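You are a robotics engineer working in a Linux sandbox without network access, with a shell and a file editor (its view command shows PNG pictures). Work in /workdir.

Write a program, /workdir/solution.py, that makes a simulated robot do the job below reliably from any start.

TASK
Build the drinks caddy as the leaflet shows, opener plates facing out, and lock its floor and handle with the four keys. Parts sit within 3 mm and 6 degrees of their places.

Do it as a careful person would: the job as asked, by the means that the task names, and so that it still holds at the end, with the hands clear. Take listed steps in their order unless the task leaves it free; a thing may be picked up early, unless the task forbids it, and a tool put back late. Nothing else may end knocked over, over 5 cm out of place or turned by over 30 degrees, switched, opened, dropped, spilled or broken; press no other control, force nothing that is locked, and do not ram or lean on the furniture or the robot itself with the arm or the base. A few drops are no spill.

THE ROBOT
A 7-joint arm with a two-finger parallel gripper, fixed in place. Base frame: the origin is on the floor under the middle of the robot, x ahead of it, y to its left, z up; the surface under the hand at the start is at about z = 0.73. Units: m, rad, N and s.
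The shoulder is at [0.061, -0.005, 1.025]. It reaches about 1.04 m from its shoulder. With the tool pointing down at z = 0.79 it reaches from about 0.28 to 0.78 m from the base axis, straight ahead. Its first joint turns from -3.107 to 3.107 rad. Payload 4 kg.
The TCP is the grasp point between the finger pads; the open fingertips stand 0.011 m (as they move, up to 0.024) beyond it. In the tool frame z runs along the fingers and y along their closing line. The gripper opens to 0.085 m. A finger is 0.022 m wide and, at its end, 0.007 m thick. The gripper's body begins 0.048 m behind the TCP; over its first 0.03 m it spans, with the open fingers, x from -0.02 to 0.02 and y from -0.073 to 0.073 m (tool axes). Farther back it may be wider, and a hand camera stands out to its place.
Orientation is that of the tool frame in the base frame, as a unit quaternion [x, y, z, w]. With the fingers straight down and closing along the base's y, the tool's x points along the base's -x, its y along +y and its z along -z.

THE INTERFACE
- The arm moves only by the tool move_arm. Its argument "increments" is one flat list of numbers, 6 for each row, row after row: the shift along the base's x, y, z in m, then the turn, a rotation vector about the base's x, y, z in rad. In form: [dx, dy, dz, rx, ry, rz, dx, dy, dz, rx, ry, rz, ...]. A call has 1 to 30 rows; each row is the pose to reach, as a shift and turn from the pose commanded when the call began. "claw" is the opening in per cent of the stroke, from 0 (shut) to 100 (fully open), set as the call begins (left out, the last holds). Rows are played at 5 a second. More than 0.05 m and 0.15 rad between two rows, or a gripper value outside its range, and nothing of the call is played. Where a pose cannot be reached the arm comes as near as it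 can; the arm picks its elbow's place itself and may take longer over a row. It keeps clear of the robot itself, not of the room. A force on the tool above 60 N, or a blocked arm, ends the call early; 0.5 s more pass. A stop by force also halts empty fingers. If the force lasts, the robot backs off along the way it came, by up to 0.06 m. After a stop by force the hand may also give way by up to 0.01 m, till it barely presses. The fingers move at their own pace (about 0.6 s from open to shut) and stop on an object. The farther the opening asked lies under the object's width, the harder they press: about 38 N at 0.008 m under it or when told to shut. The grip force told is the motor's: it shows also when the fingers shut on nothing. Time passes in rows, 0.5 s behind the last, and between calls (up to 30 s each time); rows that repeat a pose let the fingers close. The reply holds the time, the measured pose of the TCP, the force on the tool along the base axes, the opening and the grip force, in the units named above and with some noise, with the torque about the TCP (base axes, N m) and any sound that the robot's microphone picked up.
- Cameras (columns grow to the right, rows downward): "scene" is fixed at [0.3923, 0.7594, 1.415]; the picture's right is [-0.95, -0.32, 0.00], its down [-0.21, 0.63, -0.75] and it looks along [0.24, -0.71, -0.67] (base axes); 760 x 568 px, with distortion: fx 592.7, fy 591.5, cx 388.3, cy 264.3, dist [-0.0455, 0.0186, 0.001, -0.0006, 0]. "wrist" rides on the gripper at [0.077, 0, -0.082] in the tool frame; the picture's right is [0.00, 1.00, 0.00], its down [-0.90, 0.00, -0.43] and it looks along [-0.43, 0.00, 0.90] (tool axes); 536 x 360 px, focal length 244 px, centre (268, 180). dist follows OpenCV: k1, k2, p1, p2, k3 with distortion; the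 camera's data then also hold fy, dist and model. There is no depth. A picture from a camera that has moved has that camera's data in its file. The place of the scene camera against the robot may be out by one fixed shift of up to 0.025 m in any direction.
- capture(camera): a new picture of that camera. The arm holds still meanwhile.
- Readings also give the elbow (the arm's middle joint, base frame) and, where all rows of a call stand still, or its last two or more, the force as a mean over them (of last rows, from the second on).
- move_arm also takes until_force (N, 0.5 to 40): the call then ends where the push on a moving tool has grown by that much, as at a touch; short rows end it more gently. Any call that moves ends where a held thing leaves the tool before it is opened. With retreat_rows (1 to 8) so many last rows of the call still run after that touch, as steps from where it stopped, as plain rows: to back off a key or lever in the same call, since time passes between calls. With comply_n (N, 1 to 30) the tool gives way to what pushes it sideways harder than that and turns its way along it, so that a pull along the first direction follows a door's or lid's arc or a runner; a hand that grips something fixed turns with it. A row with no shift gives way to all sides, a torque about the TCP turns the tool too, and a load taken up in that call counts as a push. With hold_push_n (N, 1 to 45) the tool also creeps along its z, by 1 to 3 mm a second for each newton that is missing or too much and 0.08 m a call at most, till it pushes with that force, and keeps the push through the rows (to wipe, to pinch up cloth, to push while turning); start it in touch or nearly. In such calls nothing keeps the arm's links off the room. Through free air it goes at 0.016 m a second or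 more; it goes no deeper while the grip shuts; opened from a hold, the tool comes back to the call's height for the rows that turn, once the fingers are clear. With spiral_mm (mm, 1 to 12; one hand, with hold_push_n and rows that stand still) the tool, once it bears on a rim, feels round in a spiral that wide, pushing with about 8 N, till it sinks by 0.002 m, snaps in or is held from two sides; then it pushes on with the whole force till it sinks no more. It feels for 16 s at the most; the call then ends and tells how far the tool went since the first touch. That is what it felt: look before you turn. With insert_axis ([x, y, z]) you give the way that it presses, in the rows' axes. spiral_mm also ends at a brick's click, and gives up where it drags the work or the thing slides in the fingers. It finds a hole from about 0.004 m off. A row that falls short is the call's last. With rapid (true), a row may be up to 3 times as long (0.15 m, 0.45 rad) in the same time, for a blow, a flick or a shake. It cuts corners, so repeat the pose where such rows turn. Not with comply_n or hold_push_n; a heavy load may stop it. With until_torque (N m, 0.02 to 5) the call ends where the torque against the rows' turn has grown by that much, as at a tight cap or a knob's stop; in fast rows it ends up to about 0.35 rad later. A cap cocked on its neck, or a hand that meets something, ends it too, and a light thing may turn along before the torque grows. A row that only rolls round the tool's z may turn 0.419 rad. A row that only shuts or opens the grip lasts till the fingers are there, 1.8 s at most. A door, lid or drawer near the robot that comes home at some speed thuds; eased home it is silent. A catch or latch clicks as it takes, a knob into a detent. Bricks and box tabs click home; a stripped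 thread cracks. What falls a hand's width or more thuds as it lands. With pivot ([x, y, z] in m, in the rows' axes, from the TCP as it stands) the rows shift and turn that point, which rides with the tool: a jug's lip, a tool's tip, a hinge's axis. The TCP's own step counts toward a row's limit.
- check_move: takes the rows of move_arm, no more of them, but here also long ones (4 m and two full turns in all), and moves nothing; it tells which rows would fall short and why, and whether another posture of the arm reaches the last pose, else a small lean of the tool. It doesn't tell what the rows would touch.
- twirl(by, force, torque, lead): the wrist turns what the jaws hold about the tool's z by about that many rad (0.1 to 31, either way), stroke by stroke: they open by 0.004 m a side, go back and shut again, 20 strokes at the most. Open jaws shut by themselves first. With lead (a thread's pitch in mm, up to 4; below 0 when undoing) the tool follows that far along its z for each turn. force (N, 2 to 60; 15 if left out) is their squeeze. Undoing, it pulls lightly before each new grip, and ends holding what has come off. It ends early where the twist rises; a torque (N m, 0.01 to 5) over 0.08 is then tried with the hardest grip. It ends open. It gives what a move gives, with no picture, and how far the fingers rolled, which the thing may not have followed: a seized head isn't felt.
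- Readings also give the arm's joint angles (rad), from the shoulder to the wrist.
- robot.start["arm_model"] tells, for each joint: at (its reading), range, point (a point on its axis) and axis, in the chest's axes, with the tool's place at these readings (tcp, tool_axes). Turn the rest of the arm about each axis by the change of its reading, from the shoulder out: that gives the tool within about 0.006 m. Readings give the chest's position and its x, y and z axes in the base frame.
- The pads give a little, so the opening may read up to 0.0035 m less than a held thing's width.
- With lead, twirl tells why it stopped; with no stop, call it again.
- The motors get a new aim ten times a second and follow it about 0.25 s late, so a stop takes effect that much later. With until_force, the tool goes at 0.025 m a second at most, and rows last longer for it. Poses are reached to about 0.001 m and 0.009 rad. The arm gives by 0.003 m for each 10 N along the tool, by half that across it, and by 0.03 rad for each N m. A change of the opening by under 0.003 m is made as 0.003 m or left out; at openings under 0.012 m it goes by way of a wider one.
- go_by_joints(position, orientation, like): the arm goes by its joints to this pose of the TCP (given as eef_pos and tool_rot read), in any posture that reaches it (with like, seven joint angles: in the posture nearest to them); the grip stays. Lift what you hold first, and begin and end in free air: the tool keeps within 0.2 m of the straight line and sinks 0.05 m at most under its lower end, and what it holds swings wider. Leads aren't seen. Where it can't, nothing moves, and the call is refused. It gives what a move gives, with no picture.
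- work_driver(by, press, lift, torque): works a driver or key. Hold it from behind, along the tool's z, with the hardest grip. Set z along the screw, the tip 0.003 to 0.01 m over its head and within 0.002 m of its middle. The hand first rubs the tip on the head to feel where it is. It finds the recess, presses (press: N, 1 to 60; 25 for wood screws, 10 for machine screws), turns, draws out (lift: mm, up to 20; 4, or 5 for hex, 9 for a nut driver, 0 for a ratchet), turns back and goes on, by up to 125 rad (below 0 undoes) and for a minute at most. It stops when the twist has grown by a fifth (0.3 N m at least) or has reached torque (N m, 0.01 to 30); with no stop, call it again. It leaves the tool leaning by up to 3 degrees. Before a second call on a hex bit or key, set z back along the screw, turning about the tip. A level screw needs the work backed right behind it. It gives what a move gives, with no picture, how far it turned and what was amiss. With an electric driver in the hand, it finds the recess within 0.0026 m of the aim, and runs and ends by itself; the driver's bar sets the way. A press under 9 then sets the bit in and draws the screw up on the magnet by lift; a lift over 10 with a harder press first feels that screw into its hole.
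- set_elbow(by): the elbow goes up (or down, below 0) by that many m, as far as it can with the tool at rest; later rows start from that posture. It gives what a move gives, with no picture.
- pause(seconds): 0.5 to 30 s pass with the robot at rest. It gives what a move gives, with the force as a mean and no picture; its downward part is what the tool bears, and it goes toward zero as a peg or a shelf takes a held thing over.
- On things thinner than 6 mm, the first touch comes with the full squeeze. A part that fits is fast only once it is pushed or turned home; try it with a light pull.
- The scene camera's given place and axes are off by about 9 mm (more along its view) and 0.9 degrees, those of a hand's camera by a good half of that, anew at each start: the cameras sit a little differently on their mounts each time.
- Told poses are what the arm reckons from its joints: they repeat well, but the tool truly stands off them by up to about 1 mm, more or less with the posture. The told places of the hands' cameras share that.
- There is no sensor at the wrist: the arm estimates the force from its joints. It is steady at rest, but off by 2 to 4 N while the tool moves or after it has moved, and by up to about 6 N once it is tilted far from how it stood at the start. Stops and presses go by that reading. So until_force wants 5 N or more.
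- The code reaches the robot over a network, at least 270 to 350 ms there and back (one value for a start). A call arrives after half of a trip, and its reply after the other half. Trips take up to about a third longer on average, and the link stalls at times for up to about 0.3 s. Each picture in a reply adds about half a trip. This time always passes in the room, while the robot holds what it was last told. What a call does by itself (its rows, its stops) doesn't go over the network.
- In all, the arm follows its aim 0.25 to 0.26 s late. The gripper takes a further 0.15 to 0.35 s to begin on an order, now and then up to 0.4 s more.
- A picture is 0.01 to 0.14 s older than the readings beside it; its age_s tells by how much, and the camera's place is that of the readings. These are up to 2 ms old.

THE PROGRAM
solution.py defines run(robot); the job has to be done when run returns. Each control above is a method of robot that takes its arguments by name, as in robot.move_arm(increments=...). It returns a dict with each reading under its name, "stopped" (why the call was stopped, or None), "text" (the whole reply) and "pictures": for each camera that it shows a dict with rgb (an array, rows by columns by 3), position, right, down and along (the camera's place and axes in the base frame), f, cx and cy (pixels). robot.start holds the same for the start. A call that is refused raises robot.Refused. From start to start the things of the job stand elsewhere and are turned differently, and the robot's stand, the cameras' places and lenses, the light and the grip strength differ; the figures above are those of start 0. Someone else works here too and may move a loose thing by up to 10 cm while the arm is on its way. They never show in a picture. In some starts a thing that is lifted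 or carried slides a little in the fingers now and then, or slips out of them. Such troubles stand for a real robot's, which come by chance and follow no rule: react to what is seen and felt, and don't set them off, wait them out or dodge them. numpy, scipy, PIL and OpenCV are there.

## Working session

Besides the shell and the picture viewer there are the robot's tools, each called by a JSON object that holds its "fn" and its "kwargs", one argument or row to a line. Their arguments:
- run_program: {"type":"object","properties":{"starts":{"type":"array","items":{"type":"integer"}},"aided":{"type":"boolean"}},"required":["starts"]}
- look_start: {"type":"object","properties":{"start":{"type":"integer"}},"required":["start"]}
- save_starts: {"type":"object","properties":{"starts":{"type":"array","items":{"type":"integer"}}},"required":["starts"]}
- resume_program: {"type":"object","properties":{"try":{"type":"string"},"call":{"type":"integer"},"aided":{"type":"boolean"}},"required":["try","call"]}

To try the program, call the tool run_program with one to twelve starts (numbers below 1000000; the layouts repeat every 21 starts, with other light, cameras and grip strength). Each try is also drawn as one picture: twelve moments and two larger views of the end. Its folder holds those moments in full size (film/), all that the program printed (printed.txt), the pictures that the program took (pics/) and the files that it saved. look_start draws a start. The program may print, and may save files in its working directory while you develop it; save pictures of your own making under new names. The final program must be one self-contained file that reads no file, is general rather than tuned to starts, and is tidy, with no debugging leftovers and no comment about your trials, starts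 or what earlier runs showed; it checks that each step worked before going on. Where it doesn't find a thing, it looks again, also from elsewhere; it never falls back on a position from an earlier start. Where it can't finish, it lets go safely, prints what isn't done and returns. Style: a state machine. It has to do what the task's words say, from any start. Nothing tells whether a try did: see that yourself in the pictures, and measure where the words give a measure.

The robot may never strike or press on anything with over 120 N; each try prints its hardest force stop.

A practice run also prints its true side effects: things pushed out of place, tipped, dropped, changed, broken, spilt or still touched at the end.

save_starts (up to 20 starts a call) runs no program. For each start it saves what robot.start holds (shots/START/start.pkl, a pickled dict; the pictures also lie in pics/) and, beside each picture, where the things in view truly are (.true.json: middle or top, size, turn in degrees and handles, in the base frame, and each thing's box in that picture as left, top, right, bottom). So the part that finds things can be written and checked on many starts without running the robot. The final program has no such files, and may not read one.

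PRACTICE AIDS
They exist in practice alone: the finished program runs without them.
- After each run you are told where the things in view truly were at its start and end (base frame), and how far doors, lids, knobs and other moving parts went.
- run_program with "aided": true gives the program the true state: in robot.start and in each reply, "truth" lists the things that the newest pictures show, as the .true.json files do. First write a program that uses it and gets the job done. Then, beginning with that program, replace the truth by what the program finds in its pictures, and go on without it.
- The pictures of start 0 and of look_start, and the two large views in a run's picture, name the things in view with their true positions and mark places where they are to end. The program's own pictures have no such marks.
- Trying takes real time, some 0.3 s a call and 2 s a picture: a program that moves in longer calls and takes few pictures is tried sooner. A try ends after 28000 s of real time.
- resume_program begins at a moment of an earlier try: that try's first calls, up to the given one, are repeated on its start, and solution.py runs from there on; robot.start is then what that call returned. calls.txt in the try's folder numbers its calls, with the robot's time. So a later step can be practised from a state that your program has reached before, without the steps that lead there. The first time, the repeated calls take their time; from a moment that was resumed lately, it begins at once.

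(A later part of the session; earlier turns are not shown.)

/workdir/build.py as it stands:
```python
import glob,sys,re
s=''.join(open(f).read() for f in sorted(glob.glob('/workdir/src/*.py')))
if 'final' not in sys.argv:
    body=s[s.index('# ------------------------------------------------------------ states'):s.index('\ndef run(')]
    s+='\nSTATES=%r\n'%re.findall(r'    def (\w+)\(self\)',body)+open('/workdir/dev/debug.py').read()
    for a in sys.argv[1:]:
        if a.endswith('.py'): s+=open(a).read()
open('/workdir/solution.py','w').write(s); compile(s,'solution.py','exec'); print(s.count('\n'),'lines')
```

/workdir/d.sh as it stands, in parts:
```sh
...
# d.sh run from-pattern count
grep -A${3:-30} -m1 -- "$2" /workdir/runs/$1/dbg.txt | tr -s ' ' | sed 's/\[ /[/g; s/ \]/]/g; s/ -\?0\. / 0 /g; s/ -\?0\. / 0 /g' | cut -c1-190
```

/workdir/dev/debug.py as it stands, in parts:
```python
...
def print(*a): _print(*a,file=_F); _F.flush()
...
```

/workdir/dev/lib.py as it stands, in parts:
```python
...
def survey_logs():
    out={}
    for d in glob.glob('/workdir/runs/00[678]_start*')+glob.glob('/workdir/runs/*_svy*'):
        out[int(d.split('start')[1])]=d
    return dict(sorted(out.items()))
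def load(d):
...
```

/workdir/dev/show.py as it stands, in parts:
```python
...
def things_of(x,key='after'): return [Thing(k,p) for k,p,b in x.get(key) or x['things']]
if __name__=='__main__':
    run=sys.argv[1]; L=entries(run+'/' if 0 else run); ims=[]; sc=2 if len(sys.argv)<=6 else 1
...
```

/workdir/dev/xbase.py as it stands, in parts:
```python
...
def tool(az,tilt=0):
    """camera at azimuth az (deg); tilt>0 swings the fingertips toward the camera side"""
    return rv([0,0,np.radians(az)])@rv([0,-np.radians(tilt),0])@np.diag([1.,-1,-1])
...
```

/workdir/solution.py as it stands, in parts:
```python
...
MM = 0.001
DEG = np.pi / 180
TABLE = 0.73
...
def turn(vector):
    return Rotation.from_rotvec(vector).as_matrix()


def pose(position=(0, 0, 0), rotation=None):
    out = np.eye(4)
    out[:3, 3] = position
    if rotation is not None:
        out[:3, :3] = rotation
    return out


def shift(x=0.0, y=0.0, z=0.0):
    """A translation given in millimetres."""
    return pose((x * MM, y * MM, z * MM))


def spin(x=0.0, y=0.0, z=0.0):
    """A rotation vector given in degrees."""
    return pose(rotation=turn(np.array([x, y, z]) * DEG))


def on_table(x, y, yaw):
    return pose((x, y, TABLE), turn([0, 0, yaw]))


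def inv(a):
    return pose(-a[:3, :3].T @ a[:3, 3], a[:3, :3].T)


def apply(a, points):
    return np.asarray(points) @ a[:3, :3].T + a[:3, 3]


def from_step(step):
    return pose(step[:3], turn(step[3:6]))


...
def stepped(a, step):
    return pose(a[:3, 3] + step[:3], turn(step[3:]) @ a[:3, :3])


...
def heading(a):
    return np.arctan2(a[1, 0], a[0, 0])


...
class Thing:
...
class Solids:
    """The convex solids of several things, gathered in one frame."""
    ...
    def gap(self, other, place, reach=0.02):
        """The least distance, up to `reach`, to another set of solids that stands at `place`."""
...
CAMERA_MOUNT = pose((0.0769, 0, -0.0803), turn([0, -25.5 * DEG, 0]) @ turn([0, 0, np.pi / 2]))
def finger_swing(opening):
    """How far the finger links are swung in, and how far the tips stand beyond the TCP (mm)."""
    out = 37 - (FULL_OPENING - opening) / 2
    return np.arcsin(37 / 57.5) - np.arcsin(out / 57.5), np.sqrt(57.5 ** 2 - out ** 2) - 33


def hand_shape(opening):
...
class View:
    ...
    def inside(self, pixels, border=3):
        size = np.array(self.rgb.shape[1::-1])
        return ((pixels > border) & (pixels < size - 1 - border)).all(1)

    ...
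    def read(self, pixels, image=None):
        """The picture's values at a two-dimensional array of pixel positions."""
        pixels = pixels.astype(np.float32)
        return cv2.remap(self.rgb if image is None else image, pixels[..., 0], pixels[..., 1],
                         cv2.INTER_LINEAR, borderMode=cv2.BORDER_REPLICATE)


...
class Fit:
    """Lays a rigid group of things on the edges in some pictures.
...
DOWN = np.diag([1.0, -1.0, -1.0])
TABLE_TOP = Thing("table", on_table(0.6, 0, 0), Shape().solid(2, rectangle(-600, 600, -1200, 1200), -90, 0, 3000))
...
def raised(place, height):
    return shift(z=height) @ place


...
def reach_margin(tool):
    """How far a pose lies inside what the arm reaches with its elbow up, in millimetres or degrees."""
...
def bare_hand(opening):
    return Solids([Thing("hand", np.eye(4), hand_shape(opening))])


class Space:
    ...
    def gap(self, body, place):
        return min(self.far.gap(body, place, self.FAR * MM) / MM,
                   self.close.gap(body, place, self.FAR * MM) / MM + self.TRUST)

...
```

{"fn": "run_program", "kwargs": {
  "starts": [1,14,16,3],
  "aided": true
}}

```text
start 1: the program ran to its end; ended at 1 s after 1 calls; force stops 0; side effects: none; picture: runs/012_start1/film.png
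truly, at the start (base frame, m): caddy floor middle [0.56, 0.07, 0.742], turned -102.0 degrees; caddy end middle [0.49, 0.378, 0.844], turned 89.0 degrees; caddy side middle [0.491, 0.434, 0.774], turned -91.0 degrees; cross divider middle [0.492, 0.486, 0.762], turned -91.0 degrees; caddy end middle [0.614, -0.124, 0.844], turned -93.0 degrees; caddy side middle [0.611, -0.18, 0.774], turned -93.0 degrees; short divider middle [0.608, -0.232, 0.762], turned -93.0 degrees; caddy handle middle [0.643, 0.368, 0.739], turned -80.0 degrees; tusk key middle [0.44, 0.31, 0.751], turned 69.0 degrees; tusk key middle [0.374, 0.329, 0.751], turned 132.0 degrees; tusk key middle [0.424, 0.031, 0.751], turned 42.0 degrees; tusk key middle [0.349, -0.051, 0.751], turned 25.0 degrees; end rack middle [0.491, 0.43, 0.743], turned -91.0 degrees; key block middle [0.368, 0.12, 0.742], turned -90.0 degrees
truly, at the end (base frame, m): caddy floor middle [0.56, 0.07, 0.742], turned -102.0 degrees; caddy end middle [0.49, 0.378, 0.844], turned 89.0 degrees; caddy side middle [0.491, 0.434, 0.774], turned -91.0 degrees; cross divider middle [0.492, 0.486, 0.762], turned -91.0 degrees; caddy end middle [0.614, -0.124, 0.844], turned -93.0 degrees; caddy side middle [0.611, -0.18, 0.774], turned -93.0 degrees; short divider middle [0.608, -0.232, 0.762], turned -93.0 degrees; caddy handle middle [0.643, 0.368, 0.739], turned -80.0 degrees; tusk key middle [0.44, 0.31, 0.751], turned 69.0 degrees; tusk key middle [0.374, 0.329, 0.751], turned 132.0 degrees; tusk key middle [0.424, 0.031, 0.751], turned 42.0 degrees; tusk key middle [0.349, -0.051, 0.751], turned 25.0 degrees; end rack middle [0.491, 0.43, 0.743], turned -91.0 degrees; key block middle [0.368, 0.12, 0.742], turned -90.0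 degrees
t(r)} F{r['contact_force']} T{r['ft_torque']} w{r['gripper_width']*1000:.1f} el{r['elbow'][2]:.2f} {(r['stopped'] or '')[:60]}")
                                                                                                                                                                                          ~~~~~^^^
  File "solution.py", line 1089, in rot
    R=Rotation.from_quat(r['tool_rot']); d=(R*getattr(s,'R',R).inv()).as_rotvec()/DEG; s.R=R; return d.round(1)
                                              ^^^^^^^^^^^^^^^^^^^^
AttributeError: 'function' object has no attribute 'inv'

start 14: the program ran to its end; ended at 2 s after 1 calls; force stops 0; side effects: none; picture: runs/012_start14/film.png
truly, at the start (base frame, m): caddy floor middle [0.545, 0.233, 0.742], turned 85.0 degrees; caddy end middle [0.571, 0.424, 0.844], turned 105.0 degrees; caddy side middle [0.556, 0.478, 0.774], turned -75.0 degrees; cross divider middle [0.542, 0.528, 0.762], turned -75.0 degrees; caddy end middle [0.549, -0.092, 0.844], turned -94.0 degrees; caddy side middle [0.546, -0.148, 0.774], turned -94.0 degrees; short divider middle [0.542, -0.2, 0.762], turned -94.0 degrees; caddy handle middle [0.675, 0.085, 0.739], turned -93.0 degrees; tusk key middle [0.423, 0.503, 0.751], turned -101.0 degrees; tusk key middle [0.361, 0.16, 0.751], turned 21.0 degrees; tusk key middle [0.42, -0.126, 0.751], turned -112.0 degrees; tusk key middle [0.405, 0.455, 0.751], turned -73.0 degrees; key block middle [0.418, 0.17, 0.742], turned -90.0 degrees; end rack middle [0.557, 0.474, 0.743], turned -75.0 degrees; caddy leaflet middle [0.863, 0.211, 0.863], turned -84.0 degrees
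truly, at the end (base frame, m): caddy floor middle [0.545, 0.233, 0.742], turned 85.0 degrees; caddy end middle [0.571, 0.424, 0.844], turned 105.0 degrees; caddy side middle [0.556, 0.478, 0.774], turned -75.0 degrees; cross divider middle [0.542, 0.528, 0.762], turned -75.0 degrees; caddy end middle [0.549, -0.092, 0.844], turned -94.0 degrees; caddy side middle [0.546, -0.148, 0.774], turned -94.0 degrees; short divider middle [0.542, -0.2, 0.762], turned -94.0 degrees; caddy handle middle [0.675, 0.085, 0.739], turned -93.0 degrees; tusk key middle [0.423, 0.503, 0.751], turned -101.0 degrees; tusk key middle [0.361, 0.16, 0.751], turned 21.0 degrees; tusk key middle [0.42, -0.126, 0.751], turned -112.0 degrees; tusk key middle [0.405, 0.455, 0.751], turned -73.0 degrees; key block middle [0.418, 0.17, 0.742], turned -90.0 degrees; end rack middle [0.557, 0.474, 0.743], turned -75.0 degrees; caddy leaflet middle [0.863, 0.211, 0.863], turned -84.0 degrees
t(r)} F{r['contact_force']} T{r['ft_torque']} w{r['gripper_width']*1000:.1f} el{r['elbow'][2]:.2f} {(r['stopped'] or '')[:60]}")
                                                                                                                                                                                          ~~~~~^^^
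  File "solution.py", line 1089, in rot
    R=Rotation.from_quat(r['tool_rot']); d=(R*getattr(s,'R',R).inv()).as_rotvec()/DEG; s.R=R; return d.round(1)
                                              ^^^^^^^^^^^^^^^^^^^^
AttributeError: 'function' object has no attribute 'inv'

start 16: the program ran to its end; ended at 1 s after 1 calls; force stops 0; side effects: none; picture: runs/012_start16/film.png
truly, at the start (base frame, m): caddy floor middle [0.52, 0.049, 0.742], turned -91.0 degrees; caddy end middle [0.592, 0.328, 0.844], turned 85.0 degrees; caddy side middle [0.596, 0.384, 0.774], turned -95.0 degrees; cross divider middle [0.601, 0.436, 0.762], turned -95.0 degrees; caddy end middle [0.576, -0.167, 0.844], turned -111.0 degrees; caddy side middle [0.556, -0.22, 0.774], turned -111.0 degrees; short divider middle [0.537, -0.268, 0.762], turned -111.0 degrees; caddy handle middle [0.637, 0.151, 0.739], turned 87.0 degrees; tusk key middle [0.413, 0.238, 0.751], turned 57.0 degrees; tusk key middle [0.452, -0.14, 0.751], turned -149.0 degrees; tusk key middle [0.397, -0.222, 0.751], turned 28.0 degrees; tusk key middle [0.413, -0.096, 0.751], turned -128.0 degrees; board rack middle [0.557, -0.216, 0.743], turned -111.0 degrees; oil bottle middle [0.658, -0.48, 0.767], turned -90.0 degrees; polishing cloth middle [0.48, -0.53, 0.751], its own corners [[0.392, -0.496, 0.739], [0.439, -0.539, 0.732], [0.442, -0.583, 0.755], [0.603, -0.443, 0.731]], 28% lying open; caddy leaflet middle [0.793, -0.023, 0.863], turned -96.0 degrees
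truly, at the end (base frame, m): caddy floor middle [0.52, 0.049, 0.742], turned -91.0 degrees; caddy end middle [0.592, 0.328, 0.844], turned 85.0 degrees; caddy side middle [0.596, 0.384, 0.774], turned -95.0 degrees; cross divider middle [0.601, 0.436, 0.762], turned -95.0 degrees; caddy end middle [0.576, -0.167, 0.844], turned -111.0 degrees; caddy side middle [0.556, -0.22, 0.774], turned -111.0 degrees; short divider middle [0.537, -0.268, 0.762], turned -111.0 degrees; caddy handle middle [0.637, 0.151, 0.739], turned 87.0 degrees; tusk key middle [0.413, 0.238, 0.751], turned 57.0 degrees; tusk key middle [0.452, -0.14, 0.751], turned -149.0 degrees; tusk key middle [0.397, -0.222, 0.751], turned 28.0 degrees; tusk key middle [0.413, -0.096, 0.751], turned -128.0 degrees; board rack middle [0.557, -0.216, 0.743], turned -111.0 degrees; oil bottle middle [0.658, -0.48, 0.767], turned -90.0 degrees; polishing cloth middle [0.48, -0.53, 0.751], its own corners [[0.392, -0.496, 0.739], [0.439, -0.539, 0.732], [0.442, -0.583, 0.755], [0.603, -0.443, 0.731]], 28% lying open; caddy leaflet middle [0.793, -0.023, 0.863], turned -96.0 degrees
t(r)} F{r['contact_force']} T{r['ft_torque']} w{r['gripper_width']*1000:.1f} el{r['elbow'][2]:.2f} {(r['stopped'] or '')[:60]}")
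                                                                                                                                                                                          ~~~~~^^^
  File "solution.py", line 1089, in rot
    R=Rotation.from_quat(r['tool_rot']); d=(R*getattr(s,'R',R).inv()).as_rotvec()/DEG; s.R=R; return d.round(1)
                                              ^^^^^^^^^^^^^^^^^^^^
AttributeError: 'function' object has no attribute 'inv'

start 3: the program ran to its end; ended at 1 s after 1 calls; force stops 0; side effects: none; picture: runs/012_start3/film.png
truly, at the start (base frame, m): caddy floor middle [0.572, 0.143, 0.742], turned -90.0 degrees; caddy end middle [0.564, 0.386, 0.844], turned 99.0 degrees; caddy side middle [0.554, 0.441, 0.774], turned -81.0 degrees; cross divider middle [0.546, 0.492, 0.762], turned -81.0 degrees; caddy end middle [0.535, -0.097, 0.844], turned -97.0 degrees; caddy side middle [0.528, -0.153, 0.774], turned -97.0 degrees; short divider middle [0.521, -0.204, 0.762], turned -97.0 degrees; caddy handle middle [0.693, 0.16, 0.739], turned -87.0 degrees; tusk key middle [0.433, -0.036, 0.751], turned 148.0 degrees; tusk key middle [0.4, 0.427, 0.751], turned 9.0 degrees; tusk key middle [0.42, -0.076, 0.751], turned 96.0 degrees; tusk key middle [0.616, -0.029, 0.751], turned 84.0 degrees; key block middle [0.418, 0.12, 0.742], turned -90.0 degrees; end rack middle [0.555, 0.437, 0.743], turned -81.0 degrees; caddy leaflet middle [0.828, 0.096, 0.863], turned -89.0 degrees; board rack middle [0.528, -0.149, 0.743], turned -97.0 degrees
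truly, at the end (base frame, m): caddy floor middle [0.572, 0.143, 0.742], turned -90.0 degrees; caddy end middle [0.564, 0.386, 0.844], turned 99.0 degrees; caddy side middle [0.554, 0.441, 0.774], turned -81.0 degrees; cross divider middle [0.546, 0.492, 0.762], turned -81.0 degrees; caddy end middle [0.535, -0.097, 0.844], turned -97.0 degrees; caddy side middle [0.528, -0.153, 0.774], turned -97.0 degrees; short divider middle [0.521, -0.204, 0.762], turned -97.0 degrees; caddy handle middle [0.693, 0.16, 0.739], turned -87.0 degrees; tusk key middle [0.433, -0.036, 0.751], turned 148.0 degrees; tusk key middle [0.4, 0.427, 0.751], turned 9.0 degrees; tusk key middle [0.42, -0.076, 0.751], turned 96.0 degrees; tusk key middle [0.616, -0.029, 0.751], turned 84.0 degrees; key block middle [0.418, 0.12, 0.742], turned -90.0 degrees; end rack middle [0.555, 0.437, 0.743], turned -81.0 degrees; caddy leaflet middle [0.828, 0.096, 0.863], turned -89.0 degrees
t(r)} F{r['contact_force']} T{r['ft_torque']} w{r['gripper_width']*1000:.1f} el{r['elbow'][2]:.2f} {(r['stopped'] or '')[:60]}")
                                                                                                                                                                                          ~~~~~^^^
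  File "solution.py", line 1089, in rot
    R=Rotation.from_quat(r['tool_rot']); d=(R*getattr(s,'R',R).inv()).as_rotvec()/DEG; s.R=R; return d.round(1)
                                              ^^^^^^^^^^^^^^^^^^^^
AttributeError: 'function' object has no attribute 'inv'
```

```bash
cd /workdir; for s in 1 14 16 3; do echo "#### $s"; grep -E "^    fit|RESULT|truth|hold y|move 22|!!" runs/012_start$s/dbg.txt | tr -s ' ' | sed 's/\[ /[/g; s/ \]/]/g; s/ -\?0\. / 0 /g; s/ -\?0\. / 0 /g' | cut -c1-170; done
```

```text
#### 1
#### 14
#### 16
#### 3
```

```bash
cd /workdir; sed -i "s/getattr(s,'R',R)/s.__dict__.get('R',R)/" dev/debug.py; python build.py dev/x2.py
cat > dev/mock.py <<'E'
"""crude offline stand-in: kinematic arm, flat-shaded renderer, parts stick to the hand"""
import sys,os,pickle,numpy as np,cv2
from scipy.spatial import HalfspaceIntersection, ConvexHull
import lib
from lib import *
COL={'floor':(235,195,140),'end':(150,105,55),'side':(225,185,125),'cross divider':(95,40,35),'short divider':(235,205,150),'handle':(235,210,160),'key':(85,55,42),'rack':(110,90,75),'key block':(120,100,85),'leaflet':(225,225,220),'hand':(35,35,35)}
def render(cam,things,f=244.1,S=1):
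    W,H=536,360; im=np.zeros((H,W,3),np.float32); im[:]=(125,130,135); Z=np.full((H,W),9.,np.float32)
    for t in things:
        M=inv(cam)@t.place; sols=t.shape.solids[:9] if t.kind=='hand' else t.shape.solids
        for planes,pts in sols:
            P=apply(M,pts); 
            if P[:,2].max()<0.01: continue
            u=P[:,:2]/np.maximum(P[:,2:],0.005)*f+(268,180)
            x0,y0=np.clip(np.floor(u.min(0)),0,(W,H)).astype(int); x1,y1=np.clip(np.ceil(u.max(0))+1,0,(W,H)).astype(int)
            if x1<=x0 or y1<=y0: continue
            n=planes[:,:3]@M[:3,:3].T; d=planes[:,3]+n@M[:3,3]
            X,Y=np.meshgrid((np.arange(x0,x1)-268)/f,(np.arange(y0,y1)-180)/f); R=np.stack([X,Y,np.ones_like(X)],-1).astype(np.float32)
            k=R@n.T.astype(np.float32); k[np.abs(k)<1e-9]=1e-9; tt=d.astype(np.float32)/k
            en=np.where(k<0,tt,0); i=en.argmax(-1); en=en.max(-1); le=np.where(k>0,tt,9).min(-1)
            m=(en<le)&(en>0)&(en<Z[y0:y1,x0:x1]); nw=planes[:,:3]@t.place[:3,:3].T
            sh=(0.62+0.38*nw[:,2]+0.13*nw[:,0]+0.07*nw[:,1])[i]
            if t.kind in('floor','handle','key block'):
                L=apply(inv(M),R*en[...,None])/MM
                for hx in ((-92.5,92.5) if t.kind!='key block' else (-66,-22,22,66)): sh=np.where((abs(L[...,0]-hx)<6.1)&(abs(L[...,1])<6.1),0.15,sh)
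            Z[y0:y1,x0:x1][m]=en[m]; im[y0:y1,x0:x1][m]=sh[m][:,None]*COL[t.kind]
    return np.clip(cv2.GaussianBlur(im,(0,0),0.8)+np.random.randn(H,W,3)*1.5,0,255).astype(np.uint8)
class Mock:
    class Refused(Exception): pass
    def __init__(s,start,events=None):
        V,s.T=load(survey_logs()[start]); s.tool=pose((0.5,0.1,1.02),DOWN); s.w=85.2; s.held=None; s.t=0; s.events=events or (lambda m,n:None); s.n=0
        s.start=s.reply(); s.start['truth']=s.truth(); s.worst=99
    def truth(s):
        nm={'floor':'caddy floor'}; out=[]
        for t in s.T:
            p=t.place@shift(96.5)@spin(z=-90) if t.kind=='leaflet' else t.place
            out.append(dict(name=nm.get(t.kind,t.kind),centre=p[:3,3].round(4).tolist(),yaw=heading(p)/DEG,size=0,tilt=round(np.degrees(np.arccos(min(p[2,2],1)))),foot_top_z=[p[2,3],0]))
        return out
    def reply(s,stop=None):
        s.t+=1.5; s.n+=1; s.events(s,s.n)
        return dict(stopped=stop,text='',time_s=s.t,eef_pos=s.tool[:3,3].round(4).tolist(),tool_rot=Rotation.from_matrix(s.tool[:3,:3]).as_quat().round(3).tolist(),contact_force=[0,0,0],ft_torque=[0,0,0],gripper_width=s.w/1000,gripper_force=0,elbow=[0,0,1.4],pictures={})
    def go_by_joints(s,position,orientation,like): s.tool=pose(position,Rotation.from_quat(orientation).as_matrix()); return s.reply()
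    def pause(s,seconds): return s.reply()
    def grip(s,w):
        if s.held and w>s.w:
            p=s.held.place
            if s.held.kind=='short divider' and 0.78<p[2,3]<0.8: p[2,3]=0.778
            if abs(p[2,3]-TABLE)<0.003 and p[2,2]>0.97: s.held.place=on_table(*p[:2,3],heading(p))
            s.held=None
        if w<s.w and not s.held:
            for t in s.T:
                ys=np.arange(-s.w/2,s.w/2,0.1); inside=np.zeros(len(ys),bool)
                for dx in (-8,0,8):
                  for dz in (3,9):
                    P=apply(s.tool,np.c_[ys*0+dx,ys,ys*0+finger_swing(s.w)[1]-dz]*MM)
                    for pl in Solids([t]).planes: inside|=((P@pl[:,:3].T-pl[:,3]).max(1)<0)
                if inside.any() and np.ptp(ys[inside])>w:
                    t.place=pose(-s.tool[:3,1]*(ys[inside].max()+ys[inside].min())/2*MM)@t.place
                    H=inv(s.tool)@t.place; a=H[:3,np.abs(H[1,:3]).argmax()]; a=a*np.sign(a[1]); c=shift(z=finger_swing(s.w)[1]-6)
                    H=c@pose(rotation=turn(np.cross(a,[0,1,0])))@inv(c)@H; t.place=s.tool@H
                    s.held=t; s.H=H; s.w=min((6,8,11,18,26,28,48,50,72),key=lambda x:abs(x-np.ptp(ys[inside])+0.7)); return
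        if not s.held: s.w=w
    def move_arm(s,increments,claw=None,until_force=None,**k):
        R=np.reshape(increments,(-1,6)); assert 1<=len(R)<=30
        d=np.diff(np.vstack([np.zeros(6),R]),axis=0)
        if np.linalg.norm(d[:,:3],axis=1).max()>0.05: raise s.Refused('long row')
        if claw is not None: s.grip(claw*0.852)
        t0=s.tool; other=Solids([t for t in s.T if t is not s.held]+[TABLE_TOP])
        for r in R:
            new=stepped(t0,r)
            if reach_margin(new)<-3: print('MOCK out of reach',s.n,reach_margin(new))
            g=other.gap(bare_hand(round(s.w)),new)/MM
            if g<0 and not until_force: print('MOCK hand hits',s.n,round(g,1))
            if s.held:
                p=new@s.H; low=min(q[:,2].min() for q in Solids([Thing(s.held.kind,p)]).points)
                if low<TABLE-1e-5 and until_force and r[2]<-1e-3:
                    s.tool=raised(new,(TABLE-low)/MM); s.held.place=s.tool@s.H; return s.reply('force')
                fl=[t for t in s.T if t.kind=='floor'][0]; q=(inv(fl.place)@p)[:3,3]/MM
                home={'key':2 if q[2]<100 else 169,'side':24,'cross divider':48}.get(s.held.kind)
                if home and until_force and r[2]<-1e-3 and abs(q[0])<100 and abs(q[1])<80 and q[2]<home:
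                    s.tool=raised(new,home-q[2]); s.held.place=s.tool@s.H; return s.reply('force')
                s.held.place=p
            s.tool=new
        return s.reply()
    def capture(s,camera):
        cam=s.tool@CAMERA_MOUNT; s.n+=1
        rgb=render(cam@from_step(np.array([2,-3,4,.2,-.3,.2])*Fit.UNIT),s.T+[Thing('hand',s.tool,hand_shape(s.w))])
        return dict(truth=s.truth(),pictures={'wrist':dict(rgb=rgb,position=cam[:3,3],right=cam[:3,0],down=cam[:3,1],along=cam[:3,2],f=244.1,cx=268,cy=180)})
def play(start,events=None):
    d=f'/workdir/runs/mock{start}'; os.makedirs(d,exist_ok=True); os.chdir(d)
    g={}; exec(compile(open('/workdir/solution.py').read(),'solution.py','exec'),g); m=Mock(start,events); g['run'](m); return m
if __name__=='__main__':
    for a in sys.argv[1:]: t0=time.time(); m=play(int(a)); print('mock',a,m.n,'calls',round(time.time()-t0),'s')
E
cd dev; python mock.py 1; grep RESULT ../runs/mock1/dbg.txt
```

```text
1194 lines

mock 1 62 calls 4 s
RESULT [array([74.04, -0.03, -0.06])]
RESULT [array([74.25,  0.09,  0.03]), array([ -73.86,   -0.21, -179.98])]
```

```bash
cd /workdir; ls; ls runs | tail -20; wc -l src/*.py dev/*.py; cat build.py; cat d.sh
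```

```text
build.py
d.sh
dev
pics
runs
shots
solution.py
src
start0
tab.py
007_start8
007_start9
008_start11
008_start13
008_start16
008_start17
008_start19
008_start3
009_start1
009_start14
009_start9
010_start1
011_start1
011_start14
011_start16
012_start1
012_start14
012_start16
012_start3
mock1
  322 src/a_geometry.py
  232 src/b_vision.py
  177 src/c_arm.py
  115 src/d_plan.py
   11 src/e_find.py
  210 src/f_job.py
   42 dev/cal0.py
   78 dev/debug.py
   41 dev/lib.py
   15 dev/m1.py
   20 dev/m2.py
   93 dev/mock.py
   10 dev/mont.py
   13 dev/show.py
   10 dev/t_cal.py
   11 dev/t_cal2.py
   10 dev/t_gap.py
   17 dev/t_plan.py
   37 dev/v0.py
    5 dev/v1.py
   27 dev/x1.py
   47 dev/x2.py
   43 dev/xbase.py
 1586 total
import glob,sys,re
s=''.join(open(f).read() for f in sorted(glob.glob('/workdir/src/*.py')))
if 'final' not in sys.argv:
    body=s[s.index('# ------------------------------------------------------------ states'):s.index('\ndef run(')]
    s+='\nSTATES=%r\n'%re.findall(r'    def (\w+)\(self\)',body)+open('/workdir/dev/debug.py').read()
    for a in sys.argv[1:]:
        if a.endswith('.py'): s+=open(a).read()
open('/workdir/solution.py','w').write(s); compile(s,'solution.py','exec'); print(s.count('\n'),'lines')
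#!/bin/bash
# d.sh run from-pattern count
grep -A${3:-30} -m1 -- "$2" /workdir/runs/$1/dbg.txt | tr -s ' ' | sed 's/\[ /[/g; s/ \]/]/g; s/ -\?0\. / 0 /g; s/ -\?0\. / 0 /g' | cut -c1-190
```

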